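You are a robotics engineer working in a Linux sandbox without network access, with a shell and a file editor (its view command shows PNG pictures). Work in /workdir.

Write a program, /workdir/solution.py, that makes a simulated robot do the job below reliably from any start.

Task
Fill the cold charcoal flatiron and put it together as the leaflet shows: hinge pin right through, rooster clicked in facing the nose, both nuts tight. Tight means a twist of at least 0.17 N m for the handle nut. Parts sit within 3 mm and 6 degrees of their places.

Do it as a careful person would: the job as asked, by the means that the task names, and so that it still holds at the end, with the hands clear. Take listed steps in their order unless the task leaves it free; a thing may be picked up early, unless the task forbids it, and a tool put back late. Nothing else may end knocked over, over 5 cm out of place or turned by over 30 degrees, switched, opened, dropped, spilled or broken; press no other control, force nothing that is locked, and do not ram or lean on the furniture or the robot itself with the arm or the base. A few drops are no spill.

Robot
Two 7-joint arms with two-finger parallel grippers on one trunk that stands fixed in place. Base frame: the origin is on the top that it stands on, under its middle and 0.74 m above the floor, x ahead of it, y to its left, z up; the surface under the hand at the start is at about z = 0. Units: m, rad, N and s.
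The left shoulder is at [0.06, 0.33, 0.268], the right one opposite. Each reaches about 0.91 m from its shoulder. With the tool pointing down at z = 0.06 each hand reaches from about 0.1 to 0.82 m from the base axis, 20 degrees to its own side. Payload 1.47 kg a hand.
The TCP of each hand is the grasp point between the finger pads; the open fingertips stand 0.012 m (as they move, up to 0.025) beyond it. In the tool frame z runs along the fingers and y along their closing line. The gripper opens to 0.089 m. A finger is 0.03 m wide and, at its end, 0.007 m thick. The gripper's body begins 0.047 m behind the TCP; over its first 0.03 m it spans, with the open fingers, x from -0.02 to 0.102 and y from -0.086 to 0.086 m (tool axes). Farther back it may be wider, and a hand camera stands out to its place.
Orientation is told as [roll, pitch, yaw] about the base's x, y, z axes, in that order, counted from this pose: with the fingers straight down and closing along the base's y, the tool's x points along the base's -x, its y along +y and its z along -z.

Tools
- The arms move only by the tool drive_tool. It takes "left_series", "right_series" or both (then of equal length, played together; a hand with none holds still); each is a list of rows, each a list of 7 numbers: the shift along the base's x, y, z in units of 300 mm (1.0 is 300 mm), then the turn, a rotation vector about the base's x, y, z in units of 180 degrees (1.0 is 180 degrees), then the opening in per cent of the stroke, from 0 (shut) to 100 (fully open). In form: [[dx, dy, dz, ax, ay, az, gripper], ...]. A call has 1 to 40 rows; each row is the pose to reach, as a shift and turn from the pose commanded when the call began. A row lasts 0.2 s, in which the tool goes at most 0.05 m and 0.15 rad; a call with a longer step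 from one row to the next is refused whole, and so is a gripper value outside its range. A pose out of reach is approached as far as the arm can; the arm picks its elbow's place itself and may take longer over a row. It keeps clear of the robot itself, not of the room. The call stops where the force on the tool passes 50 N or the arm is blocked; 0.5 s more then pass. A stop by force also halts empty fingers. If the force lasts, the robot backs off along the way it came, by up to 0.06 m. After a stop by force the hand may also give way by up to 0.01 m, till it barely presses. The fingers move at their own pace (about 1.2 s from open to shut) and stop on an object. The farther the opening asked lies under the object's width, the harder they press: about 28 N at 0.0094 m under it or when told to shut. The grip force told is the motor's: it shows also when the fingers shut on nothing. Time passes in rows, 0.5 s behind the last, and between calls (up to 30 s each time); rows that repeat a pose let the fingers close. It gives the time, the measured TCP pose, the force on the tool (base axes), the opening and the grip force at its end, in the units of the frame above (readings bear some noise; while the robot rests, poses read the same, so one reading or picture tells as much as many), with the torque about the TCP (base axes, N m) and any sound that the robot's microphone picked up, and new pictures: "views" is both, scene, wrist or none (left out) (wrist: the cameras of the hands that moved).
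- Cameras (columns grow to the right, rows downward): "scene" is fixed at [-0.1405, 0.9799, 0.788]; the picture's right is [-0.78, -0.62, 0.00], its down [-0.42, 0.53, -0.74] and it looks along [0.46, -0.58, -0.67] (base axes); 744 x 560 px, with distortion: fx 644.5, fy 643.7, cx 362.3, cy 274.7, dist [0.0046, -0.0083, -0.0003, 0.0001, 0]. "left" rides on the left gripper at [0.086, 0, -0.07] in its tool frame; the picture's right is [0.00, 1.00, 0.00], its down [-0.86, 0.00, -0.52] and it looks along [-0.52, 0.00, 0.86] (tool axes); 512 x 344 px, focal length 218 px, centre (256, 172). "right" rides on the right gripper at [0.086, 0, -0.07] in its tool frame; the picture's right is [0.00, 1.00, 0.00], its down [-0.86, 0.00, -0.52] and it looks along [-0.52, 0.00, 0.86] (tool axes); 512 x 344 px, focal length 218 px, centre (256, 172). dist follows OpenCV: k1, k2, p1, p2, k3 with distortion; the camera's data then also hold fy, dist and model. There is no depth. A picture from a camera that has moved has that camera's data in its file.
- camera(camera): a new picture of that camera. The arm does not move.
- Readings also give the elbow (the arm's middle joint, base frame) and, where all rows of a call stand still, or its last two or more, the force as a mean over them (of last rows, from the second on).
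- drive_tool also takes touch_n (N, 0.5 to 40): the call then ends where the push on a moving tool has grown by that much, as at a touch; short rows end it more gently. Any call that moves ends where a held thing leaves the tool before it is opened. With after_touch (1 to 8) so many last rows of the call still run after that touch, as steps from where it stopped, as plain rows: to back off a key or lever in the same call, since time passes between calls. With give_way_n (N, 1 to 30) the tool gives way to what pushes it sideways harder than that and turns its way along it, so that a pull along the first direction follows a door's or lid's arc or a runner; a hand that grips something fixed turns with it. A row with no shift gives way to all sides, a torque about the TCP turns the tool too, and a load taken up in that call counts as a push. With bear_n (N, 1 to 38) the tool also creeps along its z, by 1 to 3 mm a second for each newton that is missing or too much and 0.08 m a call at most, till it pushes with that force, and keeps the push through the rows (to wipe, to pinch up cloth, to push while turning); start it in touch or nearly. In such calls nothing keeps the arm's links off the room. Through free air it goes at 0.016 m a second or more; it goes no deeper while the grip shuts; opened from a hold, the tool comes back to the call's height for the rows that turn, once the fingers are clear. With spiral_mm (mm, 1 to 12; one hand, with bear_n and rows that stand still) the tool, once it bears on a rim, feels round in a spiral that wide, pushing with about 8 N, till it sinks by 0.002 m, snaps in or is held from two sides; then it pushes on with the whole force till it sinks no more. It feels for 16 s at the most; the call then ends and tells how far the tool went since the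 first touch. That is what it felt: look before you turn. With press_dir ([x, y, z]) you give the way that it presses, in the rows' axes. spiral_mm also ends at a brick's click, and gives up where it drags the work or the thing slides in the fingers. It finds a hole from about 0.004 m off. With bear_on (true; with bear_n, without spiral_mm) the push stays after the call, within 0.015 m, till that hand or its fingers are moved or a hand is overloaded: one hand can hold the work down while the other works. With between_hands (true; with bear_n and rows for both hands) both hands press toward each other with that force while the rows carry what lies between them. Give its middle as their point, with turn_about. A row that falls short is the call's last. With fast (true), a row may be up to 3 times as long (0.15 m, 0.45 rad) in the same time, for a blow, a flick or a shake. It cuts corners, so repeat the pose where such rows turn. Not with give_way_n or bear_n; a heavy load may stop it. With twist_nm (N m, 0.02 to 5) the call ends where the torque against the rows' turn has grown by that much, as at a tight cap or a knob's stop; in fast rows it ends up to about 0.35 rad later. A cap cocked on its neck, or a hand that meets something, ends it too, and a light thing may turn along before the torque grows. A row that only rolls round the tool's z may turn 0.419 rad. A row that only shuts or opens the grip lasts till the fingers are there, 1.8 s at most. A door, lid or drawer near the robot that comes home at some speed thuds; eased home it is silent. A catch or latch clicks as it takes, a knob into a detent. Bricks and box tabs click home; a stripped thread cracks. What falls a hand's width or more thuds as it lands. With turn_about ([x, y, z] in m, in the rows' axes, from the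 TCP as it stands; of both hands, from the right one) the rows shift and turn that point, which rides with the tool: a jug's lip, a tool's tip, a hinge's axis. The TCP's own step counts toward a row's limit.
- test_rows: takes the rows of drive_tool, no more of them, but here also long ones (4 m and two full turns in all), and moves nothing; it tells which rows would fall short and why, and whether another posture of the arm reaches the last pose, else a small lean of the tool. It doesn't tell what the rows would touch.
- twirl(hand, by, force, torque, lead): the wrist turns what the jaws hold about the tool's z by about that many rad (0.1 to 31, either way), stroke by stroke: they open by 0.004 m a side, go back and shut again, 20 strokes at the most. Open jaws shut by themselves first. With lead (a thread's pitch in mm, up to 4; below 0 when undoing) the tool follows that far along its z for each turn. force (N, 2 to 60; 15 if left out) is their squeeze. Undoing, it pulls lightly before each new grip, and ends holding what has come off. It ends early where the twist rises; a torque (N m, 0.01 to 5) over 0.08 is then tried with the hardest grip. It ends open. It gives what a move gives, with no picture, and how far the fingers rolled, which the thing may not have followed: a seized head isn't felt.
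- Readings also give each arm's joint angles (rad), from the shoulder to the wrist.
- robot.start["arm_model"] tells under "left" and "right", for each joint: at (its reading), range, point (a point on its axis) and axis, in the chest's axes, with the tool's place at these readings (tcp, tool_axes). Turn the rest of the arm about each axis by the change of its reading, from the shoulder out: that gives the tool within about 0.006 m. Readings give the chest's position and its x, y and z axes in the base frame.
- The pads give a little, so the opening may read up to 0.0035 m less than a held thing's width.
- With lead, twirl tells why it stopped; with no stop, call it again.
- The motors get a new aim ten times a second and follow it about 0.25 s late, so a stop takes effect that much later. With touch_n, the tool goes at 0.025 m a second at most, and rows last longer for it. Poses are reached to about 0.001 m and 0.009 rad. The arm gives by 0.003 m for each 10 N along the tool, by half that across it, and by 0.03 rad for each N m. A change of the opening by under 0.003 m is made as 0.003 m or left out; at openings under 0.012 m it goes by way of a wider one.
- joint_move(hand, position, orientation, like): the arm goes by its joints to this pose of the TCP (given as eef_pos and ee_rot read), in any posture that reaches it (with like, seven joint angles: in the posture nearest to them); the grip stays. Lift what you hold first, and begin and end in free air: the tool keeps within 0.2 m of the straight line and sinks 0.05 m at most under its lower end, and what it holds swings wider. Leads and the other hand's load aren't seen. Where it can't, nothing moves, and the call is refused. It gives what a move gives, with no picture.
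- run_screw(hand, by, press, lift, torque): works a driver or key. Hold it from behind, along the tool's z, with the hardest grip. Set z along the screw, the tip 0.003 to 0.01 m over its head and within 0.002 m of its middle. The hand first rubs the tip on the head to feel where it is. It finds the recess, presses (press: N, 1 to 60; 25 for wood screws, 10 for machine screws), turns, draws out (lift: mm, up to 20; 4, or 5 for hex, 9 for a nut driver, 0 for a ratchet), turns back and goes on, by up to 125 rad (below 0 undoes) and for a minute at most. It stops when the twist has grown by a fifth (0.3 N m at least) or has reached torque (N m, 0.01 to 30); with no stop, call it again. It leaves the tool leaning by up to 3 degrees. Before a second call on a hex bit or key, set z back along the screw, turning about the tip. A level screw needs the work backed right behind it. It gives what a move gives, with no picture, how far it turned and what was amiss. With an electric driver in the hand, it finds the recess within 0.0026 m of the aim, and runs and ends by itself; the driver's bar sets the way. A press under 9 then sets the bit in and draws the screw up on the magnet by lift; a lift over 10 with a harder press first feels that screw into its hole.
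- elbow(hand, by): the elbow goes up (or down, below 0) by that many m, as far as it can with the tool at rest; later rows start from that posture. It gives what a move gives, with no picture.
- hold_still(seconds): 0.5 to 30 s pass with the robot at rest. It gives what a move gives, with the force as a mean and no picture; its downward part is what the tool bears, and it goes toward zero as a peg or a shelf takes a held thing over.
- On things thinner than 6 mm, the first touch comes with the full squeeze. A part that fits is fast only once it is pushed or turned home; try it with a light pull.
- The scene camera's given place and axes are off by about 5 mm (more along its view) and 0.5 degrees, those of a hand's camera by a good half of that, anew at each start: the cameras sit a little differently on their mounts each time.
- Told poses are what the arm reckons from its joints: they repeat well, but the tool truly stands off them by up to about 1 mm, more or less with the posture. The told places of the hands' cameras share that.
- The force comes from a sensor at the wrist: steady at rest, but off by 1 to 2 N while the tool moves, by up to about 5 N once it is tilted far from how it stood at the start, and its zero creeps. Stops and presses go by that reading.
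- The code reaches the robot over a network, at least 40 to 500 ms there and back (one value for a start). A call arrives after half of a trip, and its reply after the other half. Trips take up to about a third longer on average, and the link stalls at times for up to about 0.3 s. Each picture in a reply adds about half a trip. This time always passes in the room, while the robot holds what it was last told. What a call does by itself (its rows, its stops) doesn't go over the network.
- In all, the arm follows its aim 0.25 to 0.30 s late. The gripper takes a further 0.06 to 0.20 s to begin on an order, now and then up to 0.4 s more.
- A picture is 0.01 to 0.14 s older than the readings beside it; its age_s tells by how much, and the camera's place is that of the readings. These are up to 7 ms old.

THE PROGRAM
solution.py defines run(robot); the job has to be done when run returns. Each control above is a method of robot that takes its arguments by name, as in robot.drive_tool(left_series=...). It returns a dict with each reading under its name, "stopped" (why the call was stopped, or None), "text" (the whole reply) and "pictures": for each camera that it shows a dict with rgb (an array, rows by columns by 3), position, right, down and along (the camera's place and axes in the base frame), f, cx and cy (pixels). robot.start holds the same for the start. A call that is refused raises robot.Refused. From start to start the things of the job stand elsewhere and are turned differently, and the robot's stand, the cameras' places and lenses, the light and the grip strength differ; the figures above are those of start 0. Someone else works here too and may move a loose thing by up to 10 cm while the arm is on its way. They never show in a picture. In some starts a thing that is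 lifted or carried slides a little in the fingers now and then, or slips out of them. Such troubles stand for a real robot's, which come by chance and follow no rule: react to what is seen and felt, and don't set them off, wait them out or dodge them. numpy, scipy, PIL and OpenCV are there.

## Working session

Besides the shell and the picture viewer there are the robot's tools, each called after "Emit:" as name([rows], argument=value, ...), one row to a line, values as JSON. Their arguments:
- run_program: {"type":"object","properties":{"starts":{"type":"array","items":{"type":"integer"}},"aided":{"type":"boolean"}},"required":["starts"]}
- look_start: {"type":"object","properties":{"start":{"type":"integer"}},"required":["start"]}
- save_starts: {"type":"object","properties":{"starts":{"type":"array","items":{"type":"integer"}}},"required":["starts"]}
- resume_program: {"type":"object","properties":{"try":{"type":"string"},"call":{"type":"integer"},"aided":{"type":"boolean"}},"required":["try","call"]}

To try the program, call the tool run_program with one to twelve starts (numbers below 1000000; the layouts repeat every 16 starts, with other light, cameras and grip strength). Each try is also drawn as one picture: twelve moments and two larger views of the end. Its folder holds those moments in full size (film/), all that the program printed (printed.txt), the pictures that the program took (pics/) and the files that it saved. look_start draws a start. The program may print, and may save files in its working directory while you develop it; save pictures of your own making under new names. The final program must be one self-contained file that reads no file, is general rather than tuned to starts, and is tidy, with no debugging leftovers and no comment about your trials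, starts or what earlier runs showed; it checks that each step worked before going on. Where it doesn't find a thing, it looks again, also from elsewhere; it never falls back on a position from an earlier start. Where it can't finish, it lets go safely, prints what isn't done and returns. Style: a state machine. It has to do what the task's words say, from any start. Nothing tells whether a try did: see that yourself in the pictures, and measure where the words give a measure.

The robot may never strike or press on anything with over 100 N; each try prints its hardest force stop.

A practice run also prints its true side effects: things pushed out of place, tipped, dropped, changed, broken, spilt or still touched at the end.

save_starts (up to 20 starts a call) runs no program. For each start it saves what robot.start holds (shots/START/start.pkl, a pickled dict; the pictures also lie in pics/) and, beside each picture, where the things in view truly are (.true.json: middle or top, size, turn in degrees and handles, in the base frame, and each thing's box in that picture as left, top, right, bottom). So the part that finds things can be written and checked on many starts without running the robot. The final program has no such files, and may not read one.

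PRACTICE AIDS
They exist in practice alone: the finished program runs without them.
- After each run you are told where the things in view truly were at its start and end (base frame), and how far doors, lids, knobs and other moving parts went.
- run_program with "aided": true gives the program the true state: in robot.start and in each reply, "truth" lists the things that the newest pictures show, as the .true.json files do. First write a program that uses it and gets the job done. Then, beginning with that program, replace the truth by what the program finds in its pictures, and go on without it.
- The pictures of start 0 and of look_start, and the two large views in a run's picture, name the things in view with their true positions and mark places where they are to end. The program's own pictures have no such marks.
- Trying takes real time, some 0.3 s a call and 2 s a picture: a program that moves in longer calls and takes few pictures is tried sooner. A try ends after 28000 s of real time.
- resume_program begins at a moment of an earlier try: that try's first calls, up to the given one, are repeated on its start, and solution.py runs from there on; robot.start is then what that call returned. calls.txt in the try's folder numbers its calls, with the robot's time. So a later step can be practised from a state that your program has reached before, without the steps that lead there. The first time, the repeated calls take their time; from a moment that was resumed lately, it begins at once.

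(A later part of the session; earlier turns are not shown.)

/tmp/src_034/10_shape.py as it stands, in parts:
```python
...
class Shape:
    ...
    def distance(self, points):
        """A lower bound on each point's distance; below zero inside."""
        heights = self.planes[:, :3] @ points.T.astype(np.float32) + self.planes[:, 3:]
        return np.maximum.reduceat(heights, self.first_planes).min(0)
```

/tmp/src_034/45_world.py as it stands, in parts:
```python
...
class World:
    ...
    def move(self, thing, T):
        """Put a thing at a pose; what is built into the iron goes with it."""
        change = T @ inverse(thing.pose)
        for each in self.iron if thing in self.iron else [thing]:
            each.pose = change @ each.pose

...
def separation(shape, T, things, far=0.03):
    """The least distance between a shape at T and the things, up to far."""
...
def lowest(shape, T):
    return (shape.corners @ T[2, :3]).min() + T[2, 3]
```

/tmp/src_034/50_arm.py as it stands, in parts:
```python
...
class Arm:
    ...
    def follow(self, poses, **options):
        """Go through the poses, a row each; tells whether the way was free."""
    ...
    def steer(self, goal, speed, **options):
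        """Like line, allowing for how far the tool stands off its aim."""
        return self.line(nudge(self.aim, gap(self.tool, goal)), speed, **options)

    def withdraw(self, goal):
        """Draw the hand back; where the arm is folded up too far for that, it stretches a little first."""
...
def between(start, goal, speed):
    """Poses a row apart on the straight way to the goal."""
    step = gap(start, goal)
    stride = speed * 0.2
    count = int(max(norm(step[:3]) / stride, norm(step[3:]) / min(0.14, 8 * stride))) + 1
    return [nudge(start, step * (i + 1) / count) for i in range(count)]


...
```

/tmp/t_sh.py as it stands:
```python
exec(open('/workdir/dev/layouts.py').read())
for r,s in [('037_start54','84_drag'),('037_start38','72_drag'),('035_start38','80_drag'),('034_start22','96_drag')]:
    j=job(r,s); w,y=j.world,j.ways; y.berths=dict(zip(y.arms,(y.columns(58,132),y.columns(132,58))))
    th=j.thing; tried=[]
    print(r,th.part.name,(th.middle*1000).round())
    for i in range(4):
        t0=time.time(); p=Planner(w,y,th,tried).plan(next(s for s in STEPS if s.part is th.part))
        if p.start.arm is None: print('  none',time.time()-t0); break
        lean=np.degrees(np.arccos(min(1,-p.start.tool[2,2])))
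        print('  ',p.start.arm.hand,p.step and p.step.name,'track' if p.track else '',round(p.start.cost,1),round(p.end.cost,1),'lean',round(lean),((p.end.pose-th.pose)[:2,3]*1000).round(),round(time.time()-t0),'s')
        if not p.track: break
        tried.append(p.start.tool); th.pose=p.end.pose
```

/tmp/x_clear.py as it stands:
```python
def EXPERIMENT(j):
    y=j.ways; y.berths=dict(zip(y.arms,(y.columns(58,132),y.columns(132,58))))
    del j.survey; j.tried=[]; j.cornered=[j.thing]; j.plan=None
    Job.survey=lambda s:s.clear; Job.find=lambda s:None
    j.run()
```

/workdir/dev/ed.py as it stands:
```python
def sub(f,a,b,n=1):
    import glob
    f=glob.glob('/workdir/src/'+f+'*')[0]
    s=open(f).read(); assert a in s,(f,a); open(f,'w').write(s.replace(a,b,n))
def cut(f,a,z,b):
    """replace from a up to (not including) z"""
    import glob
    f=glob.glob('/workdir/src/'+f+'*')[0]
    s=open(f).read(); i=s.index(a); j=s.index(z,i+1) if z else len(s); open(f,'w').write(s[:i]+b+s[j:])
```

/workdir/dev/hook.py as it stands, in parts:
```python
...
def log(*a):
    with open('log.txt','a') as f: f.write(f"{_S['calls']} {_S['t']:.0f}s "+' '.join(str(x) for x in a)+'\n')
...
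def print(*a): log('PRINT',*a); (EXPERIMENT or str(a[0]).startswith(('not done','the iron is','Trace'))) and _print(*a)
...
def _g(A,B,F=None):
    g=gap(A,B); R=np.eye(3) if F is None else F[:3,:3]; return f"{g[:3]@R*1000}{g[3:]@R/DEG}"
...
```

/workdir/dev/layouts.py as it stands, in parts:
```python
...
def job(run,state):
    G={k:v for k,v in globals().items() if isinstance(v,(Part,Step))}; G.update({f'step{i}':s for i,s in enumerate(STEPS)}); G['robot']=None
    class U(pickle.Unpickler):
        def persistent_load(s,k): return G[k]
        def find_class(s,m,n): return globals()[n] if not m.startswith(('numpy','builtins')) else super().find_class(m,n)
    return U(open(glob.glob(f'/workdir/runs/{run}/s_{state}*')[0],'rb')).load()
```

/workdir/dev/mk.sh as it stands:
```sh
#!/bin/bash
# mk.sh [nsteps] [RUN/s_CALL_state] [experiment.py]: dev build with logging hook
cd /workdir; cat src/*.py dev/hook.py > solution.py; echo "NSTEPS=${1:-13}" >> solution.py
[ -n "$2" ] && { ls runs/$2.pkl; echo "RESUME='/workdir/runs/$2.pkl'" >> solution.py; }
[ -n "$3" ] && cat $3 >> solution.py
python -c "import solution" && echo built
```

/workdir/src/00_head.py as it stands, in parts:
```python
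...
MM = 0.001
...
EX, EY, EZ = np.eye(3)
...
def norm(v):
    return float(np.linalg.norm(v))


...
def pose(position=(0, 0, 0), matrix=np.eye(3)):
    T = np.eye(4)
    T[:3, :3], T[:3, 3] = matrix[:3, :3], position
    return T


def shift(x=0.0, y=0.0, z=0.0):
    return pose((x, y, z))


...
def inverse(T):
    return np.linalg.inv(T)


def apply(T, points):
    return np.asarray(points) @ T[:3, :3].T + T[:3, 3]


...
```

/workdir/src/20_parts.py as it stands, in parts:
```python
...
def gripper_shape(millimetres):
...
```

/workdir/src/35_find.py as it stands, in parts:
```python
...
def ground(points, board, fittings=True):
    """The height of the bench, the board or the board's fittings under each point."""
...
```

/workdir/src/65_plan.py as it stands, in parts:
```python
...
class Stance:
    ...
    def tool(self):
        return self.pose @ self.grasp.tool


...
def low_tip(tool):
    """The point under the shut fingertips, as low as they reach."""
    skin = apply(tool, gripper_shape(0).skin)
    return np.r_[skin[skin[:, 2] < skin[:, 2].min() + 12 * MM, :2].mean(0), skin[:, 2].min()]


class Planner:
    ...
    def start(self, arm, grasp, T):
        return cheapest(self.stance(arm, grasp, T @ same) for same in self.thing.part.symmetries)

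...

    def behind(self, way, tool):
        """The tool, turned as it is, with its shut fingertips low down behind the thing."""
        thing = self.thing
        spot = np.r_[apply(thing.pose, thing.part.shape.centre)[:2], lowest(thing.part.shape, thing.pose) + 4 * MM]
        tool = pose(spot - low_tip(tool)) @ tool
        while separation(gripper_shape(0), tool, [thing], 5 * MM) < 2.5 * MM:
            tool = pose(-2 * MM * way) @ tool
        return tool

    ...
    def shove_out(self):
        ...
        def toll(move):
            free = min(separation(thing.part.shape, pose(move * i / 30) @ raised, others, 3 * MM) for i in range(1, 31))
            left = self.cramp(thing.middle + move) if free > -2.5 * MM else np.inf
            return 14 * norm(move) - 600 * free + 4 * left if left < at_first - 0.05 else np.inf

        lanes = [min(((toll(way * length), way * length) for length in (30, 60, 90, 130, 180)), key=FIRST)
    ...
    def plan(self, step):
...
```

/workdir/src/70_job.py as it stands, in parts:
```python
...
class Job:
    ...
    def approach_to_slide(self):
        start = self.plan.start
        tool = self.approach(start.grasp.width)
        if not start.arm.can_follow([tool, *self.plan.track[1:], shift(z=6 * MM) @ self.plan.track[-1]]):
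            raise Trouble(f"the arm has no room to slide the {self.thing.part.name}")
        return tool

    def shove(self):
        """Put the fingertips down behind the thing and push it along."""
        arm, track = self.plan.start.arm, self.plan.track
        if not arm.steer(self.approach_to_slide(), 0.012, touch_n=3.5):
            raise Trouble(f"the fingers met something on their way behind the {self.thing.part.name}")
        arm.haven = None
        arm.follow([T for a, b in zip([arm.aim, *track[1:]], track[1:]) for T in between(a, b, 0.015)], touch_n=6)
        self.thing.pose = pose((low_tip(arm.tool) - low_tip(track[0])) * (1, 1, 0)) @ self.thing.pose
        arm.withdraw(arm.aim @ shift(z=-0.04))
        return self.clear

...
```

```bash
cd /workdir && python dev/w.py 050_start54 3 11 17 18 && cat src/25_catalogue.py && sed -n '/def rooster/,/^def /p' src/20_parts.py
```

```text
# --------------------------------------------------------------------------
# The parts: how they look, how they lie and how they can be held
# --------------------------------------------------------------------------

DOWN = turn(EY, np.pi)
UPRIGHT = np.eye(4)


@dataclass(eq=False)
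class Grasp:
    """The tool's pose in a part's frame, the part's width there and how unsure the hold is."""
    tool: np.ndarray
    width: float
    risk: float = 0


def pinches(points, yaws, width, depths, leans=(0,), rolls=(0,), frame=UPRIGHT):
    """Grasps from above on points (mm) with the pads' lowest corner at one of the depths under them."""
    grasps = []
    for point, depth, yaw, lean, roll in product(points, depths, *map(np.radians, (yaws, leans, rolls))):
        slope = abs(np.sin(lean))
        inset = min(15, depth / (2 * slope + 1e-9))
        beyond = (depth - inset * slope) / np.cos(lean) * MM - fingertip(width * MM)
        tool = (pose(np.array(point) * MM) @ frame @ turn(EZ, yaw) @ DOWN @ turn(EX, roll) @ turn(EY, lean)
                @ shift(np.sign(lean) * (15 - inset) * MM, 0, beyond))
        grasps.append(Grasp(tool, width * MM, 1.5 * (1 - depth / depths[0]) + abs(roll)))
    return grasps


def spins(axis, count, through=(0, 0, 0)):
    centre = pose(np.array(through) * MM)
    return [centre @ turn(axis, 2 * np.pi * i / count) @ inverse(centre) for i in range(count)]


@dataclass(eq=False)
class Part:
    name: str
    shape: Shape
    tint: str
    holds: list = field(default_factory=list)         # grasps with which it can be fitted
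    spare_holds: list = field(default_factory=list)   # grasps that only serve to lay it out better
    symmetries: list = field(default_factory=lambda: [UPRIGHT])
    rests: list = field(default_factory=lambda: [UPRIGHT])   # how it can lie, the usual way first
    slip: tuple = (0.5, 0.4, 2, 0.4)    # how far it may slide aside (mm), rock, swing and spin (degrees) when held
    top: float = None                   # the level (mm) at which another part can come to lie on it

    def __post_init__(self):
        self.spare_holds = [grasp for grasp in self.spare_holds if gripper_shape(
            round(grasp.width / MM + 3)).distance(apply(inverse(grasp.tool), self.shape.skin)).min() > 0]


LEANS = (0, 15, -15, 30, -30, 42, -42, 54, -54)
ALONG, ACROSS = (90, -90), (0, 180)     # the fingers close along the part's x, or across it
SIDES = [turn(EX, 98 * DEG), turn(EX, -98 * DEG)]
BOARD = Part("board", board_shape(), "blue")
LEAFLET = Part("leaflet", leaflet_shape(), "pale")
BODY = Part("body", body_shape(), "iron", top=62)
GRATE = Part("grate", grate_shape(), "rust",
             pinches([(-0.5, 0, 27)], ALONG, 4, [12], LEANS[:3]),
             pinches([(-0.5, 0, 28)], ALONG, 4, [15], LEANS), slip=(0.5, 0.4, 1.5, 0.4), top=10)
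BRIQUETTE = Part("briquette", briquette_shape(), "coal",
                 pinches([(0, y, 8) for y in (0, -10)], ALONG, 54, [4]),
                 pinches([(0, 0, 2)], ALONG, 54, [11], LEANS)
                 + pinches([(0, 0, 0), (16, 0, 0)], ACROSS, 26, [9], LEANS)
                 + pinches([(0, 0, 0)], ACROSS, 24, [1], LEANS[:5], [30]),
                 [a @ b for a in spins(EX, 6) for b in spins(EZ, 2)], slip=(0.3, 0.4, 0.5, 0.4), top=12)
LID = Part("lid", lid_shape(), "iron",
           pinches([(POSTS[1], 0, 55)], ALONG, 11, [18]),
           pinches([(x, 0, 55) for x in POSTS], ALONG, 11, [16], LEANS), slip=(0.5, 0.4, 3, 3), top=11)
PIN = Part("hinge pin", pin_shape(), "pale",
           pinches([(-34, 0, 0)], [0], 15.4, [4], frame=turn(EX, 35 * DEG)),
           pinches([(-24, 0, 0)], ACROSS, 15.4, [5, 2], LEANS[:5]),
           spins(EX, 18), [turn(EY, 6.3 * DEG)], slip=(1, 0.4, 6, 0.4))
ROOSTER = Part("rooster", rooster_shape(), "brass",
               pinches([(0, 0, 22)], [0], 7.9, [13]),
               [grasp for side in SIDES for grasp in
                pinches([(0.4, 0, 30)], ALONG, 36.5, [3.4, 1.2], LEANS, frame=side)
                + pinches([(0, 0, 1.5), (0, 0, -8)], ALONG, 18, [7, 3.5], LEANS, (0, 8, -8, 16, -16), side)],
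               rests=SIDES, slip=(3, 0.4, 5, 0.4))
SHIELD = Part("heat shield", shield_shape(), "pale",
              pinches([(0, 0, 7)], ACROSS, 50, [5]),
              pinches([(x, 0, 8) for x in (0, 35)], ACROSS, 50, [6], LEANS)
              + pinches([(0, 24, 8)], ACROSS, 2, [5], LEANS),
              spins(EZ, 2), top=2)
HANDLE = Part("handle", handle_shape(), "red",
              pinches([(0, 0, 13)], ACROSS, 28, [7]),
              pinches([(x, 0, z) for x in (0, 30) for z in (13, 19)], ACROSS, 28, [9], LEANS),
              spins(EZ, 2), top=22)
NUT = Part("nut", nut_shape(), "brass",
           pinches([(0, 0, 8)], range(0, 360, 30), 24.8, [5]),
           pinches([(0, 0, 9)], [0], 24.8, [6, 2], LEANS),
           spins(EZ, 24), slip=(0.5, 0.4, 0.5, 0.4))
TILTING_HOLDS = [grasp for side in SIDES
                 for grasp in pinches([(0.4, 0, 30)], ALONG, 36.5, [3.4], (36, -36, 48, -48), frame=side)]
BEAK_SLIP = (3, 2.5, 5, 2.5)    # between beak and tail, the rooster can turn every way
# On a briquette's top: either side of the grate's tab or, where that is too cramped, shut.
FINGERTIPS = pinches([(0, 0, 13)], ALONG, 36, [1]) + [
    replace(touch, risk=5.5) for touch in pinches([(0, -6, 13), (0, 6, 13)], ALONG, 0, [1], rolls=(0, 5, -5))]



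# --------------------------------------------------------------------------
# The leaflet's steps (mm; x runs from the iron's nose to its heel)
# --------------------------------------------------------------------------

def place(x, y, z, yaw=0):
    return pose(np.array([x, y, z]) * MM) @ turn(EZ, yaw * DEG)


@dataclass(eq=False)
class Step:
    name: str
    part: Part
    guide: Part             # what the part is lined up with
    seat: np.ndarray        # where it ends, in the guide's frame
    gates: list             # where, counted from the seat, it is lined up on its way in
    short: float = 0        # how far before the seat the way in ends
    play: float = 0.75      # how far it may be off and still go in
    force: float = 2.0      # the push that tells it has met something (N)
    way: tuple = (0, 0, -1)

    def depth(self, gate):
        """How far it is from a gate to the seat."""
        return -np.dot(gate, self.way) * MM

    def back(self, depth):
        """The place on the way in that is so far from the seat, told like a gate."""
        return np.multiply(self.way, -depth / MM)


STEPS = [
    Step("grate", GRATE, BODY, place(5.7, 0, 12), [(0, 0, 57)], play=1.5),
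    Step("front briquette", BRIQUETTE, BODY, place(-11.8, 0, 34, 90), [(0, 0, 46)], short=18, play=1.2),
    Step("middle briquette", BRIQUETTE, BODY, place(22.2, 0, 34, 90), [(0, 0, 46)], short=18, play=1.2),
    Step("rear briquette", BRIQUETTE, BODY, place(56.2, 0, 34, 90), [(0, 0, 46)], short=18, play=1.2),
    Step("lid", LID, BODY, place(0, 0, 57), [(-3, 0, 26), (0, 0, 10)], play=1.0, force=3),
    Step("hinge pin", PIN, BODY, place(HINGE[1], -4, HINGE[0], 90), [(0, -52, 0)],
         play=1.2, force=4, way=(0, 1, 0)),
    Step("rooster", ROOSTER, LID, place(NOSE_HOLE, 0, 11), [(0, 0, 26)], short=2, play=1.0, force=6),
    Step("heat shield", SHIELD, LID, place(6.2, 0, 23), [(0, 0, 86), (0, 0, 51)]),
    Step("handle", HANDLE, LID, place(6.2, 0, 69), [(0, 0, 40)]),
    Step("front nut", NUT, LID, place(POSTS[0], 0, 91), [(0, 0, 24)], short=6),
    Step("rear nut", NUT, LID, place(POSTS[1], 0, 91), [(0, 0, 24)], short=6)]
STAND_UP = Step("rooster in its block", ROOSTER, BOARD, place(*SOCKET, 33), [(0, 0, 27)],
                short=6, play=1.5, force=3)
def rooster_shape():
    s = Shape(1.5)
    outline = np.array([
        (3.5, -3.6), (3.5, 3.7), (9.9, 3.6), (12.4, 8.8), (17.1, 15.5), (24.9, 19), (33.6, 17.9),
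        (37.4, 12.9), (34.6, 8.1), (27.1, 5.9), (24.1, 1), (25.9, -3.7), (33, -4.7), (38.1, -4.1),
        (37.8, -6.7), (40.9, -8.9), (37.4, -10.7), (38.9, -13.7), (34.5, -13.8), (31.9, -18.2),
        (29.3, -13.3), (19.8, -14.7), (12.8, -10.5), (9.9, -3)])
    s.prism(outline[::-1], -3.5, 3.5, 1, solid=False)
    for piece in ([0, 1, 2, 23], [2, 3, 4, 9, 10, 21, 22, 23], [4, 5, 6, 7, 8, 9],
                  [10, 11, 12, 13, 15, 17, 20, 21], [18, 19, 20]):
        s.block(outline[piece], -3.5, 3.5, 1)
    s.prism(circle(9), 0, 3)
    s.prism(circle(3.7), -17, 0, rims=(0, 0))
    s.cone((1.5, 3.7), (-21, -17), rims=(1, 0))
    return s.done()


def shield_shape():
```

View /tmp/a.png

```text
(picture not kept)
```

```bash
cd /workdir && sed -n '/def gripper_shape/,/^def /p' src/20_parts.py && cat > /tmp/t2.py <<'E'
exec(open('/workdir/dev/layouts.py').read())
for a,b in [('94_shove','104_clear'),('141_shove','151_clear')]:
    j=job('050_start54',a); k=job('050_start54',b)
    w,y=j.world,j.ways; sh=gripper_shape(0); body=w.iron[0]
    print('gone',(k.thing.pose-j.thing.pose)[:3,3]*1000)
    for T in j.plan.track[:8]:
        p=apply(inverse(T)@body.pose,body.part.shape.skin); d=sh.distance(p); i=d.argmin()
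        cam=apply(inverse(T@j.plan.start.arm.mount)@body.pose,body.part.shape.skin); c=np.linalg.norm(cam,axis=1).argmin()
        print(low_tip(T)*1000,T[:3,2].round(2)*100,'d',round(d[i]*1000,1),'tool',p[i]*1000,'body',body.part.shape.skin[i]*1000,'cam',cam[c]*1000)
E
python /tmp/t2.py
```

```text
def gripper_shape(millimetres):
    s = Shape(4)
    pad, tip = millimetres / 2, fingertip(millimetres * MM) / MM
    for side in (1, -1):
        def section(half_width, near, far, z):
            return ring(oblong(-half_width, half_width, *sorted((side * near, side * far))), z)
        s.loft(section(15, pad, pad + 7, tip - 37), section(15, pad, pad + 7, tip))
        s.loft(section(8, pad + 7, pad + 13, tip - 38), section(8, pad + 7, pad + 12.7, tip - 9))
        s.loft(section(15, pad + 4, pad + 38, tip - 62), section(15, pad + 2, pad + 18, tip - 39))
        s.loft(section(17, 15, 45 + pad / 2, -77), section(17, pad + 4, pad + 41, tip - 62))
    s.prism(oblong(-20, 20, -30, 30), -77, -47)
    s.prism(oblong(15, 30, -43, 43), -77, -46)
    s.prism(oblong(-38, 38, -52, 52), -150, -77)
    s.loft(ring(oblong(30, 60, -12, 12), -135), ring(oblong(70, 104, -18, 18), -90))
    s.prism([(-90, 70), (-74, 70), (-64, 87), (-64, 95), (-74, 104), (-90, 104)], -18, 18, 1)
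    return s.done()
gone [  0.01 -20.32   0.  ]
[166.25 322.51  12.8 ] [ 13.  75. -64.] d 2.0 tool [ 40.03  24.48 -75.43] body [ 63.55 -45.38  62.  ] cam [35.6   5.33 -5.69]
[166.25 312.51  12.8 ] [ 19.  70. -69.] d 6.7 tool [ 81.76  25.27 -85.98] body [ 85.4 -12.9  81. ] cam [23.3  11.36 -7.53]
[166.25 302.51  12.8 ] [  9.  66. -75.] d 3.9 tool [ 40.1   35.61 -73.1 ] body [ 84.3 -42.9  62. ] cam [ 22.71  -3.27 -13.13]
[166.25 292.51  12.8 ] [ 14.  66. -74.] d 2.7 tool [ 70.5   20.73 -75.4 ] body [ 85.4  -16.75  81.  ] cam [18.98 11.97  5.84]
[166.25 282.51  12.8 ] [ 14.  60. -78.] d 3.3 tool [ 98.9   21.27 -63.6 ] body [85.4 12.9 81. ] cam [17.66  8.76 12.84]
[166.25 272.51  12.8 ] [ 14.  60. -78.] d 3.5 tool [ 73.45  20.61 -67.89] body [ 96.54 -12.9   81.  ] cam [ 9.67  5.98 18.16]
[166.25 262.51  12.8 ] [ 10.  56. -83.] d 4.5 tool [ 94.3   22.48 -60.26] body [94.06 12.9  81.  ] cam [ 13.08 -15.49  11.8 ]
[166.25 252.51  12.8 ] [ 10.  56. -83.] d 4.4 tool [ 94.3  22.4 -60.2] body [103.96  12.9   81.  ] cam [ 11.97 -15.92  12.4 ]
gone [ -0.14 -24.74  -0.  ]
[162.22 311.45  12.26] [ 12.  68. -72.] d 6.1 tool [ 44.13  32.33 -71.6 ] body [ 73.31 -44.21  62.  ] cam [27.71 16.46 -8.8 ]
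[162.22 301.45  12.26] [ 12.  68. -72.] d 4.0 tool [ 69.94  21.98 -83.84] body [ 85.4 -20.6  81. ] cam [20.39 13.36 -2.73]
[162.22 291.45  12.26] [  7.  64. -77.] d 5.7 tool [ 35.74  15.83 -40.55] body [ 55.   -46.4   53.32] cam [25.46 -6.41 -7.66]
[162.22 281.45  12.26] [  7.  58. -81.] d 5.3 tool [ 67.68  23.26 -71.61] body [ 85.4  -16.75  81.  ] cam [ 24.05 -10.35  -1.4 ]
[162.22 271.45  12.26] [ 11.  58. -81.] d 2.6 tool [ 76.13  19.08 -67.41] body [ 94.06 -12.9   81.  ] cam [ 9.94  4.22 15.64]
[162.22 261.45  12.26] [  7.  53. -85.] d 3.5 tool [ 96.88  20.72 -60.92] body [91.59 12.9  81.  ] cam [ 13.26 -16.47   8.61]
[162.22 251.45  12.26] [ 11.  58. -81.] d 7.0 tool [ 75.55  11.6  -62.65] body [105.2 -12.9  81. ] cam [ 8.52  4.29 16.22]
[162.22 241.45  12.26] [  5.  58. -81.] d 3.8 tool [ 96.89  -0.06 -60.4 ] body [105.2  12.9  81. ] cam [ -2.25 -14.69   6.37]
```

```bash
cd /workdir && sed -n '/def gripper_shape/,/^def /p' data/bak/src_037/20_parts.py | tail -n 8; sed -n 93,105p runs/050_start54/calls.txt | tr '\n' ';'; cat > /tmp/x1.py <<'E'
def EXPERIMENT(j):
    del j.survey
    arm, track = j.plan.start.arm, j.plan.track
    arm.steer(j.approach_to_slide(), 0.012, touch_n=3.5)
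    f0=arm.force; t0=np.array(arm.reply['left_ft_torque'])
    n=0
    for T in [T for a, b in zip([arm.aim, *track[1:9]], track[1:9]) for T in between(a, b, 0.015)]:
        ok=arm.follow([T], touch_n=5)
        R=arm.tool[:3,:3]; F=(arm.force-f0)@R; M=(np.array(arm.reply['left_ft_torque'])-t0)@R
        log('X',ok,low_tip(arm.tool)*1000,'err',_g(T,arm.tool),'F',F,'M',M*1000)
        if norm(F)>9: break
    arm.withdraw(arm.aim @ shift(z=-0.04))
E
dev/mk.sh 13 050_start54/s_94_shove /tmp/x1.py
```

```text
        s.loft(section(8, pad + 7, pad + 13, tip - 38), section(8, pad + 7, pad + 12.7, tip - 9))
        s.loft(section(15, pad + 4, pad + 38, tip - 62), section(15, pad + 2, pad + 18, tip - 39))
        s.loft(section(17, 15, 45 + pad / 2, -77), section(17, pad + 4, pad + 41, tip - 62))
    s.prism(oblong(-20, 20, -30, 30), -77, -47)
    s.prism(oblong(-38, 38, -52, 52), -150, -77)
    s.loft(ring(oblong(30, 60, -12, 12), -135), ring(oblong(70, 104, -18, 18), -90))
    s.prism(oblong(70, 104, -18, 18), -90, -62)
    return s.done()
93 222.8 s hold_still;94 223.2 s camera;95 253.8 s drive_tool;96 255.3 s drive_tool;97 257.9 s joint_move;98 259.9 s drive_tool;99 261.3 s hold_still;100 261.8 s camera;101 262.4 s test_rows;102 269.0 s drive_tool;103 272.3 s drive_tool;104 274.4 s drive_tool;105 276.6 s drive_tool;runs/050_start54/s_94_shove.pkl
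built
```

Emit:
resume_program(try="050_start54", call=94)

```text
start 54: the program ran to its end; ended at 284 s after 45 calls; force stops 0; side effects: none; picture: runs/051_start54/film.png
truly, at the start (base frame, m): fire grate middle [0.21, 0.502, 0.027], turned 42.0 degrees; charcoal briquette middle [0.381, 0.629, 0.021], turned 57.0 degrees; charcoal briquette middle [0.252, 0.655, 0.021], turned -105.0 degrees; charcoal briquette middle [0.415, 0.482, 0.021], turned -35.0 degrees; flatiron lid middle [0.218, -0.026, 0.061], turned -102.0 degrees; hinge pin middle [0.372, 0.145, 0.026], turned -90.0 degrees; heat shield middle [0.409, 0.268, 0.015], turned 85.0 degrees; wooden handle middle [0.541, 0.008, 0.011], turned -163.0 degrees; rooster latch middle [0.161, 0.289, 0.017], turned 50.0 degrees; handle nut middle [0.415, 0.067, 0.016], turned -108.0 degrees; handle nut middle [0.402, 0.012, 0.016], turned -80.0 degrees; charcoal flatiron leaflet middle [0.577, 0.382, 0.133], turned -90.0 degrees; charcoal flatiron work board middle [0.292, 0.3, 0.017], turned -90.0 degrees; flatiron body middle [0.242, 0.299, 0.05], turned -90.0 degrees
truly, at the end (base frame, m): fire grate middle [0.21, 0.502, 0.027], turned 42.0 degrees; charcoal briquette middle [0.381, 0.629, 0.021], turned 57.0 degrees; charcoal briquette middle [0.252, 0.655, 0.021], turned -105.0 degrees; charcoal briquette middle [0.415, 0.482, 0.021], turned -35.0 degrees; flatiron lid middle [0.218, -0.026, 0.061], turned -102.0 degrees; hinge pin middle [0.372, 0.145, 0.026], turned -90.0 degrees; heat shield middle [0.409, 0.268, 0.015], turned 85.0 degrees; wooden handle middle [0.541, 0.008, 0.011], turned -163.0 degrees; rooster latch middle [0.152, 0.234, 0.013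], turned 51.0 degrees; handle nut middle [0.415, 0.067, 0.016], turned -108.0 degrees; handle nut middle [0.402, 0.012, 0.016], turned -80.0 degrees; flatiron body middle [0.242, 0.299, 0.05], turned -90.0 degrees; charcoal flatiron work board middle [0.292, 0.3, 0.017], turned -90.0 degrees; charcoal flatiron leaflet middle [0.577, 0.382, 0.133], turned -90.0 degrees
```

```bash
cd /workdir && dev/L 051_start54 0 999 | cut -c1-160 | head -40
```

```text
95 shut to 0.0
100 v1 in_place True [0.43, 0.43] [-0.4 -0.2 0 ][ 0 0 0.1] 
103 X True [166.1 320.5 12.2] err [ 0 0.5 -0.4][0 0.2 0 ] F [ 0.6 -0.3 0.3] M [-56.5 -94.3 4.4]
104 X True [166.8 317.9 13.2] err [ 0.4 -0.3 0.7][-0.2 -0.1 -0.2] F [-0.2 -0.5 0.2] M [-72.3 25.7 1.6]
105 X True [166.2 316.8 13.1] err [-0.2 0.4 0.3][0.1 0.1 0.3] F [0.2 0.1 0.1] M [ 22 -34.8 -2.6]
106 X True [166.4 314.5 13.2] err [ 0 0 0.6][-0.1 -0.3 -0.1] F [ 0.7 -1.7 0.4] M [-29.9 -36.1 2.2]
107 X True [166.3 312.2 13.3] err [ 0.1 -0.3 0.5][0.1 0.1 0.2] F [ 0.4 -1.9 0.3] M [-39.8 -50.2 -0.1]
108 X True [166.5 310.5 13.3] err [0.4 0.1 0.6][-0.1 -0.1 0 ] F [ 0.3 -0.4 0.8] M [-59.4 -50.5 -3.6]
109 X True [166.3 308.4 13.7] err [ 0.1 -0.2 1 ][-0.2 0 -0.1] F [ 1.2 -1 0.2] M [-38.6 -57.1 -7.5]
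110 touch F [0.1, 0.1, 0.0] z 0.0369 w 0.0
110 X False [166.5 307.8 13 ] err [0.4 1.3 0.2][ 0.4 -0.3 -0.4] F [ 0.5 -0.5 0.4] M [-79.1 -64.9 -5.8]
111 X True [166.2 304.6 13.3] err [-0.1 0 0.5][ 0.1 0 -0.2] F [ 0.4 -0.5 0.9] M [-60.2 -57.9 4.7]
112 X True [166.4 303 13.3] err [0.1 0.5 0.5][0 -0.1 -0.1] F [ 0.1 -0.6 0.3] M [-78.6 -21.9 -15.5]
113 touch F [-0.3, -0.1, -0.1] z 0.0367 w 0.0
113 X False [166.3 303.2 12.8] err [ 0.1 2.9 -0.2][0.1 0.9 0.2] F [ 0.1 -0.3 0.3] M [-49 -7.5 -11.8]
114 touch F [-0.2, -0.2, 0.0] z 0.0369 w 0.0
114 X False [166.5 301.4 12.9] err [ 0.2 3.5 -0.2][0.2 1.5 0.2] F [ 0.2 -0.3 0.1] M [-38.2 -35.7 -12.8]
115 X True [166 295.3 13.5] err [-0.2 0.1 0.7][0.1 0.2 0.2] F [ 0.1 -0.4 0.5] M [-48.8 -16.6 -6.9]
116 X True [166.8 292.6 13.1] err [0.5 0.1 0.3][ 0.1 0 0 ] F [-0.6 -1.5 -1.2] M [-48.4 -46.2 4.5]
117 X True [166.4 290.7 13 ] err [0.4 0.7 0.2][0 0 -0.1] F [0 -0.5 0.4] M [-59.3 -3.6 -8.5]
118 X True [166 288.2 12.8] err [-0.1 0.6 0 ][-0.1 0.1 -0.1] F [-0.3 -0.3 0.6] M [-31.3 34.1 -7.8]
119 X True [166.1 284.9 12.9] err [-0.2 -0.2 0 ][ 0 0.3 -0.1] F [ 0.3 -0.7 0.6] M [-57.9 -9.6 -15.9]
120 X True [166.1 282.8 12.7] err [-0.3 0.3 -0.1][ 0 -0.3 -0.1] F [ 0.1 -0.8 0.5] M [-108.6 -6.9 -16 ]
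121 X True [166.1 280.4 12.6] err [-0.3 0.4 -0.2][ 0 -0.3 0 ] F [0 -0.8 0.4] M [-49.8 26.7 -17.5]
122 X True [167 277.4 13.6] err [ 0.6 -0.1 0.8][ 0 -0.2 -0.1] F [ 0.4 -1 0.7] M [-45.2 -67 -8.3]
123 X True [166.2 275.6 13.4] err [-0.1 0.6 0.6][ 0.1 -0.2 -0.1] F [ 0.2 -3.1 -0.4] M [-30 -47.7 18.1]
124 touch F [-0.3, 0.1, -0.2] z 0.0394 w 0.0
124 X False [166.1 273.1 13.9] err [-0.2 0.6 1.1][ 0 -0.2 0 ] F [ 0.1 -0.4 0.5] M [-68 -18.4 -11.8]
125 touch F [-0.3, 0.1, 0.1] z 0.0391 w 0.0
125 X False [166 272.7 13.6] err [-0.3 2.2 0.7][ 0.6 -0.2 -0.7] F [ 0.1 -0.6 0.2] M [-77.5 -11.1 -19.2]
126 X True [166.6 268.7 13.9] err [ 0.5 0 1.1][ 0.2 0 0 ] F [ 0.6 -1.8 -0.8] M [ 4.2 -49.8 -0.4]
127 X True [166.4 266 12.8] err [ 0.4 -0.4 0 ][-0.2 0 0.1] F [ 0.4 -0.8 0.2] M [-105.6 -38.1 -17.1]
128 X True [165.9 264.5 12.9] err [-0.1 0.1 0.1][-0.2 0.2 0 ] F [ 0.4 -0.5 -0.3] M [ -6.8 -20.4 -11.8]
129 X True [165.6 262.3 13.1] err [-0.5 -0.1 0.3][ 0.2 -0.1 -0.1] F [ 0.5 -0.8 0.1] M [-55.5 -34.5 -11.3]
130 X True [165.5 260.2 13 ] err [-0.6 0.3 0.2][ 0.2 -0.1 -0.1] F [ 0.1 -0.9 0 ] M [-10.7 15.4 -12.2]
131 X True [166.1 256.9 13.2] err [ 0 -0.5 0.4][ 0.2 -0.1 -0.1] F [ 0 -0.6 0.3] M [-17.9 -16.1 -4.6]
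132 X True [166 254.6 13.2] err [-0.1 -0.3 0.4][ 0.2 -0.1 -0.1] F [ 0.2 -1 0.3] M [-27.3 -25.5 -0.1]
133 X True [165.8 252.6 12.9] err [-0.3 0.2 0.1][ 0.2 -0.1 -0.1] F [ 0.2 -0.6 0.4] M [ 42.9 -14.6 -6.9]
134 X True [166.6 250.8 13.3] err [0.6 0.3 0.5][-0.3 0 0.2] F [ 0 -0.6 0.5] M [-88.5 2.3 -27.5]
135 X True [166.2 248.6 13.4] err [0.1 0.1 0.6][ 0.1 -0.2 0 ] F [ 0.3 -1.2 0.5] M [-128.9 -18.7 -6.4]
```

```bash
cd /workdir && cat src/45_world.py src/35_find.py; sed -n '/def board_shape/,/^def /p' src/20_parts.py
```

```text
# --------------------------------------------------------------------------
# What stands where
# --------------------------------------------------------------------------

class Trouble(Exception):
    """A step went wrong; the state machine decides what follows."""


@dataclass(eq=False)
class Thing:
    part: Part
    pose: np.ndarray

    @property
    def middle(self):
        return apply(self.pose, self.part.shape.middle)

    @property
    def inner(self):
        return apply(self.pose, self.part.shape.inner)

    def likest(self, T):
        """Of the poses that look like the thing's own, the one that is turned most like T."""
        return min((self.pose @ same for same in self.part.symmetries), key=lambda own: norm(gap(own, T)[3:]))


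class World:
    """All that has been seen: the board, the iron as far as it is built, and the rest."""

    def __init__(self):
        self.things, self.iron, self.board = [], [], None
        self.unseen = 0.27      # below this height there may be things not yet known
        self.shifted = False    # the iron or the board was not where it had been

    def others(self, *without):
        return [thing for thing in self.things if thing not in without]

    def loose(self, part):
        return [thing for thing in self.others(*self.iron) if thing.part is part]

    def top(self, without):
        """The height of the tallest part."""
        return max([self.unseen, 0.12] + [apply(thing.pose, thing.part.shape.corners)[:, 2].max()
                                          for thing in self.others(without) if thing.part.holds])

    def move(self, thing, T):
        """Put a thing at a pose; what is built into the iron goes with it."""
        change = T @ inverse(thing.pose)
        for each in self.iron if thing in self.iron else [thing]:
            each.pose = change @ each.pose

    def guide(self, step):
        return next(thing for thing in self.things if thing.part is step.guide)

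    def seat(self, step, offset=(0, 0, 0)):
        return self.guide(step).pose @ place(*offset) @ step.seat

    def misfit(self, thing, step):
        """How far a thing is off a step's way in, how much of that way is left, and how it is turned."""
        seat = self.seat(step)
        way = self.guide(step).pose[:3, :3] @ step.way
        off = apply(seat, thing.part.shape.middle) - thing.middle
        return norm(off - way * (off @ way)), off @ way, gap(thing.likest(seat), seat)[3:]

    def beside_iron(self, point):
        """How far a point is from the iron's outline, seen from above."""
        body = self.iron[0]
        return body.part.shape.distance(apply(inverse(body.pose), [point]) * (1, 1, 0) + 6 * MM * EZ)[0]

    def on_iron(self, thing):
        return self.beside_iron(thing.middle) < 0.03 and lowest(thing.part.shape, thing.pose) > BOARD_TOP + 7 * MM

    def decks(self):
        """The levels on the iron where a part can come to lie, as copies of the board."""
        levels = {round(thing.pose[2, 3] + thing.part.top * MM, 3) for thing in self.iron if thing.part.top}
        return [Thing(BOARD, shift(z=level - BOARD_TOP) @ self.board.pose) for level in sorted(levels)]

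    def floor(self, thing):
        """The board, or the deck on which a thing lies."""
        foot = lowest(thing.part.shape, thing.pose) - BOARD_TOP + 5 * MM
        return [self.board, *(deck for deck in self.decks() if self.on_iron(thing) and deck.pose[2, 3] < foot)][-1]


def separation(shape, T, things, far=0.03):
    """The least distance between a shape at T and the things, up to far."""
    least = far
    for thing in things:
        other, relative = thing.part.shape, inverse(thing.pose) @ T
        for a, b, into_b in ((shape, other, relative), (other, shape, inverse(relative))):
            if b.distance(apply(into_b, a.middle[None]))[0] > a.radius + least:
                break
            points = apply(into_b, a.skin)
            points = points[((points > b.low - least) & (points < b.high + least)).all(1)]
            if len(points):
                least = min(least, b.distance(points).min())
    return least


def in_sight(eye, points, things):
    """Which points none of the things hides from the eye."""
    seen = np.ones(len(points), bool)
    for thing in things:
        back = inverse(thing.pose)
        seen[seen] = ~thing.part.shape.hides(apply(back, eye), apply(back, points[seen]))
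    return seen


def lowest(shape, T):
    return (shape.corners @ T[2, :3]).min() + T[2, 3]


# --------------------------------------------------------------------------
# Finding parts that lie about
# --------------------------------------------------------------------------

def ground(points, board, fittings=True):
    """The height of the bench, the board or the board's fittings under each point."""
    heights = np.zeros(points.shape[:-1])
    if board:
        local = apply(inverse(board.pose), points)[..., :2]
        for solid in board.part.shape.solids[:None if fittings else 1]:
            low, high = solid.min(0), solid.max(0)
            heights[((local > low[:2]) & (local < high[:2])).all(-1)] = high[2] + board.pose[2, 3]
    return heights


TILTS = np.array([np.eye(3)] + [rotation(np.array([np.cos(way), np.sin(way), 0]) * angle * DEG)
                                for angle in (1, 2, 3, 4, 6, 8, 10, 13, 16, 20, 24, 29, 35, 41, 47)
                                for way in np.arange(8) * np.pi / 4])


def settled(shape, T, board):
    """The pose T tilted and lowered till the shape rests as low as it can at that place."""
    centre = apply(T, shape.centre)
    points = (shape.skin - shape.centre) @ T[:3, :3].T
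    axes = board.pose[:3, :3] if board else np.eye(3)
    tilts = axes @ TILTS @ axes.T if np.ptp(ground(centre + points, board)) else TILTS[:1]
    tilted = points @ tilts.transpose(0, 2, 1)
    heights = (ground(centre + tilted, board) - tilted[..., 2]).max(1)
    best = np.argmin(heights + 0.3 * MM * np.linspace(0, 1, len(tilts)))
    return pose((*centre[:2], heights[best]), tilts[best] @ T[:3, :3]) @ pose(-shape.centre)


def levelled(thing):
    """The thing's pose turned the least way into one in which it lies on level ground."""
    up = thing.pose[2, :3]
    ups = np.array([(rest @ same)[2, :3] for rest in thing.part.rests for same in thing.part.symmetries])
    nearest = ups[np.argmax(ups @ up)]
    centre = pose(thing.part.shape.centre)
    correction = turn(unit(np.cross(nearest, up)), np.arccos(min(1, nearest @ up)))
    return thing.pose @ centre @ correction @ inverse(centre)


def fit_lying(thing, views, others, board, error=4):
    """Fit a thing that lies on the bench or the board, or across the board's edge."""
    shape = thing.part.shape
    yaw = min(12, 1.3 * error * MM / shape.radius / DEG)
    level, guesses = levelled(thing), []
    for dx, dy in [(0, 0)] + [d * np.array(way) for d in (3, 7) for way in ((1, 0), (-1, 0), (0, 1), (0, -1))]:
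        guess = shift(-dx * MM, -dy * MM) @ settled(shape, shift(dx * MM, dy * MM) @ level, board)
        if all(apart(guess, T, 0.02) > 3 * MM for T in guesses):
            guesses.append(guess)
    if all(apart(thing.pose, T, 0.02) > 3 * MM for T in guesses):
        guesses.append(thing.pose)
    results = []
    for guess in guesses:
        even = guess is not thing.pose and norm(gap(guess, level)[3:]) < 0.5 * DEG
        rise, tilt = (0.3, 0.5) if even else (4, 10) if board and board.pose[2, 3] > 5 * MM else (1.5, 4)
        result = fit(Thing(thing.part, guess), views, others, leeway((error, error, rise), (tilt, tilt, yaw)))
        floating = (apply(result.pose, shape.skin)[:, 2] - ground(apply(result.pose, shape.skin), board)).min()
        results.append((evidence(result, views, others) + 0.025 * even - min(0.04, 10 * abs(floating)), result))
    return max(results, key=FIRST)


DIRECTIONS = 8


def plan_maps(views, others, points, tint):
    """Over a grid of points: edges by direction, then the likeness to a tint, as the views agree."""
    maps = np.zeros((DIRECTIONS + 1, *points.shape[:2]), np.float32)
    total = np.full(points.shape[:2], 0.3, np.float32)
    for view in views:
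        uv, rays = view.project(points), (view.eye[:3, 3] - points).astype(np.float32)
        weight = cv2.erode(sample(view.clear, uv), None) * rays[..., 2] ** 4 / (rays ** 2).sum(-1) ** 3
        if weight.max() > 0.2:
            coarse = cv2.resize(points, None, fx=0.15, fy=0.15)
            seen = view.sees(coarse.reshape(-1, 3), others).reshape(coarse.shape[:2])
            weight *= cv2.resize(np.float32(seen), weight.shape[::-1])
            plan = sample(view.contrast, uv)
            dx, dy = cv2.Sobel(plan, -1, 0, 1, scale=1 / 8), cv2.Sobel(plan, -1, 1, 0, scale=1 / 8)
            cosine, sine = (dx * dx - dy * dy).sum(-1), 2 * (dx * dy).sum(-1)
            power = np.hypot(cosine, sine) + 1e-6
            sure = weight * power / (power + 12 + cv2.blur(power, (5, 5)))
            for i, angle in enumerate(np.float32(np.arange(DIRECTIONS) * 2 * np.pi / DIRECTIONS)):
                maps[i] += sure * np.maximum(0, (cosine * np.cos(angle) + sine * np.sin(angle)) / power) ** 2
            maps[-1] += weight * view.likeness(tint, uv)
            total += weight
    maps = np.uint8(255 * maps / total)
    return [cv2.dilate(edges, np.ones((2, 2), np.uint8)) for edges in maps[:-1]] + [maps[-1]]


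def proposals(part, rest, views, others, board, low, high):
    """Poses within a box of the bench at which the part may lie, the likeliest first."""
    shape = part.shape
    lying = shift(z=-lowest(shape, rest)) @ rest
    cell = np.clip(shape.radius / 28, 1.6 * MM, 6 * MM)
    eye = apply(inverse(lying), 10 * EZ)
    edge = shape.facing(eye)
    edge = edge[~shape.hides(eye, shape.points[edge])]
    tangents = shape.tangents[edge] @ lying[:3, :3].T
    shares = np.cumsum(shape.weights[edge] * np.hypot(*tangents.T[:2]))
    some = np.searchsorted(shares, (np.arange(70) + 0.5) / 70 * shares[-1])
    marks = apply(lying, np.r_[shape.points[edge[some]], shape.inner[:20]])
    normals = np.arctan2(tangents[some, 0], -tangents[some, 1])
    marks[70:, 2] = np.median(marks[:70, 2])
    layer = np.round((marks[:, 2] - marks[-1, 2]) / (4 * cell))

    margin = int(np.hypot(*marks.T[:2]).max() / cell) + 2
    size = np.ceil((np.subtract(high, low)) / cell).astype(int)
    cells = np.moveaxis(np.mgrid[-margin:size[0] + margin, -margin:size[1] + margin], 0, -1)
    grid = np.dstack([low + cells * cell, np.zeros(cells.shape[:2])])
    grid[..., 2] = cv2.blur(ground(grid, board, fittings=False), (margin, margin))
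    maps = {k: plan_maps(views, others, grid + EZ * marks[layer == k, 2].mean(), part.tint) for k in set(layer)}

    alike = sum(abs((rest @ same)[2, :3] - rest[2, :3]).max() < 1e-6 for same in part.symmetries)
    yaws = np.linspace(0, 2 * np.pi / alike, int(3.5 * margin / alike) + 1, endpoint=False)
    best, best_yaw = np.zeros(size, np.float32), np.zeros(size)
    for yaw in yaws:
        corners = np.round(apply(turn(EZ, yaw), marks)[:, :2] / cell).astype(int) + margin
        channels = [*(np.round((normals + yaw) / np.pi * DIRECTIONS).astype(int) % DIRECTIONS), *[DIRECTIONS] * 20]
        sums = np.zeros((2, *size), np.uint16)
        for (x, y), k, channel in zip(corners, layer, channels):
            sums[channel // DIRECTIONS] += maps[k][channel][x:x + size[0], y:y + size[1]]
        score = sums[0] * np.minimum(sums[1], np.float32(0.65 * 20 * 255))
        best_yaw[score > best] = yaw
        best = np.maximum(best, score)
    while best.any():
        x, y = np.unravel_index(best.argmax(), size)
        yield pose(grid[x + margin, y + margin]) @ turn(EZ, best_yaw[x, y]) @ lying
        cv2.circle(best, (int(y), int(x)), int(0.6 * margin), 0, -1)


def best_views(thing, views, others, count=3):
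    """The nearest views that show most of a thing."""
    merits = [view.share(thing, others) ** 2 / norm(view.eye[:3, 3] - thing.middle) ** 2 for view in views]
    return [views[i] for i in np.argsort(merits)[::-1][:count]]


def overlapping(thing, others):
    return any((other.part.shape.distance(apply(inverse(other.pose), thing.inner)) < 2 * MM).mean() > 0.3
               for other in others if other.part is not BOARD)


def search(part, views, others, board, low, high, rests):
    """Sightings (evidence, thing) of a part within a box of the bench, the best first."""
    found = []
    for rest in rests:
        guesses = (Thing(part, T) for T in islice(proposals(part, rest, views, others, board, low, high), 60))
        fresh = (guess for guess in guesses
                 if not overlapping(guess, others + [thing for score, thing in found if score > SURE]))
        for guess in islice(fresh, 9):
            near = best_views(guess, views, others)
            score, thing = fit_lying(guess, near, others, board)
            found.append((score * min(1, 1.1 * max(view.share(thing, others) for view in near)), thing))
    distinct = []
    for score, thing in sorted(found, key=lambda sighting: -sighting[0]):
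        if not overlapping(thing, others + [known for _, known in distinct]):
            distinct.append((score, thing))
    return distinct
def board_shape():
    s = Shape(5)
    s.prism(oblong(-375, 375, -140, 140), 0, 9, rims=(0, 1))
    s.prism(oblong(-12.5, 12.5, -12.5, 12.5) + SOCKET, 9, 33, weight=2)
    s.opening(oblong(-4.5, 4.5, -4.5, 4.5) + SOCKET, 33, weight=4)
    s.block(oblong(-4, 4, -29, -18) + CRADLE, 9, 18)
    s.block(oblong(-6.5, 6.5, -10, 20) + CRADLE, 9, 23)
    return s.done()


def leaflet_shape():
```

```bash
cd /workdir && python - <<'E'
exec(open('dev/ed.py').read())
sub('65','''        thing = self.thing
        spot = np.r_[apply(thing.pose, thing.part.shape.centre)[:2], lowest(thing.part.shape, thing.pose) + 4 * MM]
        tool = pose(spot - low_tip(tool)) @ tool
        while separation(gripper_shape(0), tool, [thing], 5 * MM) < 2.5 * MM:
''','''        tool = pose(self.footing() + 3.5 * MM * EZ - low_tip(tool)) @ tool
        while separation(gripper_shape(0), tool, [self.thing], 5 * MM) < 2.5 * MM:
''')
sub('65','''    def behind(self''','''    def footing(self, move=0):
        """The point on the board or the bench under the thing's centre, after a move."""
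        centre = apply(self.thing.pose, self.thing.part.shape.centre) + move
        return np.r_[centre[:2], ground(centre[None], self.world.board)]

    def behind(self''')
sub('65','''            return 14 * norm(move) - 600 * free + 4 * left if left < at_first - 0.05 else np.inf
''','''            fall = (self.footing() - self.footing(move))[2]
            return 14 * norm(move) + 600 * (fall - free) + 4 * left if left < at_first - 0.05 else np.inf
''')
sub('70','between(a, b, 0.015)], touch_n=6)','between(a, b, 0.015)], touch_n=11)')
E
python /tmp/t_sh.py; dev/mk.sh 13 037_start54/s_84_drag /tmp/x_clear.py
```

```text
037_start54 rooster [161. 289.  17.]
   left None track 4.6 4.6 lean 50 [  -0. -180.] 26 s
   right None  0.2 0.3 lean 3 [129. -16.] 9 s
037_start38 rooster [161. 289.  16.]
   left None track 4.6 4.6 lean 50 [  -0. -180.] 26 s
   left None  0.3 0.3 lean 13 [132. 337.] 9 s
035_start38 rooster [160. 290.  17.]
   left None track 4.5 4.5 lean 50 [  -0. -180.] 27 s
   right None  0.2 0.3 lean 2 [130. -16.] 10 s
034_start22 rooster [161. 289.  16.]
   left None track 4.7 4.7 lean 50 [  -0. -180.] 27 s
   right None  0.2 0.0 lean 3 [ 172. -129.] 9 s
runs/037_start54/s_84_drag.pkl
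built
```

Emit:
resume_program(try="037_start54", call=84, aided=true)

```text
start 54: the program ran to its end; ended at 333 s after 51 calls; force stops 0; side effects: none; picture: runs/052_start54/film.png
truly, at the start (base frame, m): fire grate middle [0.21, 0.502, 0.027], turned 42.0 degrees; charcoal briquette middle [0.381, 0.629, 0.021], turned 57.0 degrees; charcoal briquette middle [0.252, 0.655, 0.021], turned -105.0 degrees; charcoal briquette middle [0.415, 0.482, 0.021], turned -35.0 degrees; flatiron lid middle [0.218, -0.026, 0.061], turned -102.0 degrees; hinge pin middle [0.372, 0.145, 0.026], turned -90.0 degrees; heat shield middle [0.409, 0.268, 0.015], turned 85.0 degrees; wooden handle middle [0.541, 0.008, 0.011], turned -163.0 degrees; rooster latch middle [0.161, 0.289, 0.017], turned 50.0 degrees; handle nut middle [0.415, 0.067, 0.016], turned -108.0 degrees; handle nut middle [0.402, 0.012, 0.016], turned -80.0 degrees; charcoal flatiron leaflet middle [0.577, 0.382, 0.133], turned -90.0 degrees; charcoal flatiron work board middle [0.292, 0.3, 0.017], turned -90.0 degrees; flatiron body middle [0.242, 0.299, 0.05], turned -90.0 degrees
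truly, at the end (base frame, m): fire grate middle [0.21, 0.502, 0.027], turned 42.0 degrees; charcoal briquette middle [0.381, 0.629, 0.021], turned 57.0 degrees; charcoal briquette middle [0.252, 0.655, 0.021], turned -105.0 degrees; charcoal briquette middle [0.415, 0.482, 0.021], turned -35.0 degrees; flatiron lid middle [0.218, -0.026, 0.061], turned -102.0 degrees; hinge pin middle [0.372, 0.145, 0.026], turned -90.0 degrees; heat shield middle [0.409, 0.268, 0.015], turned 85.0 degrees; wooden handle middle [0.541, 0.008, 0.011], turned -163.0 degrees; rooster latch middle [0.151, 0.134, 0.013], turned 49.0 degrees; handle nut middle [0.415, 0.067, 0.016], turned -108.0 degrees; handle nut middle [0.402, 0.012, 0.016], turned -80.0 degrees; flatiron body middle [0.242, 0.299, 0.05], turned -90.0 degrees; charcoal flatiron work board middle [0.292, 0.3, 0.017], turned -90.0 degrees
```

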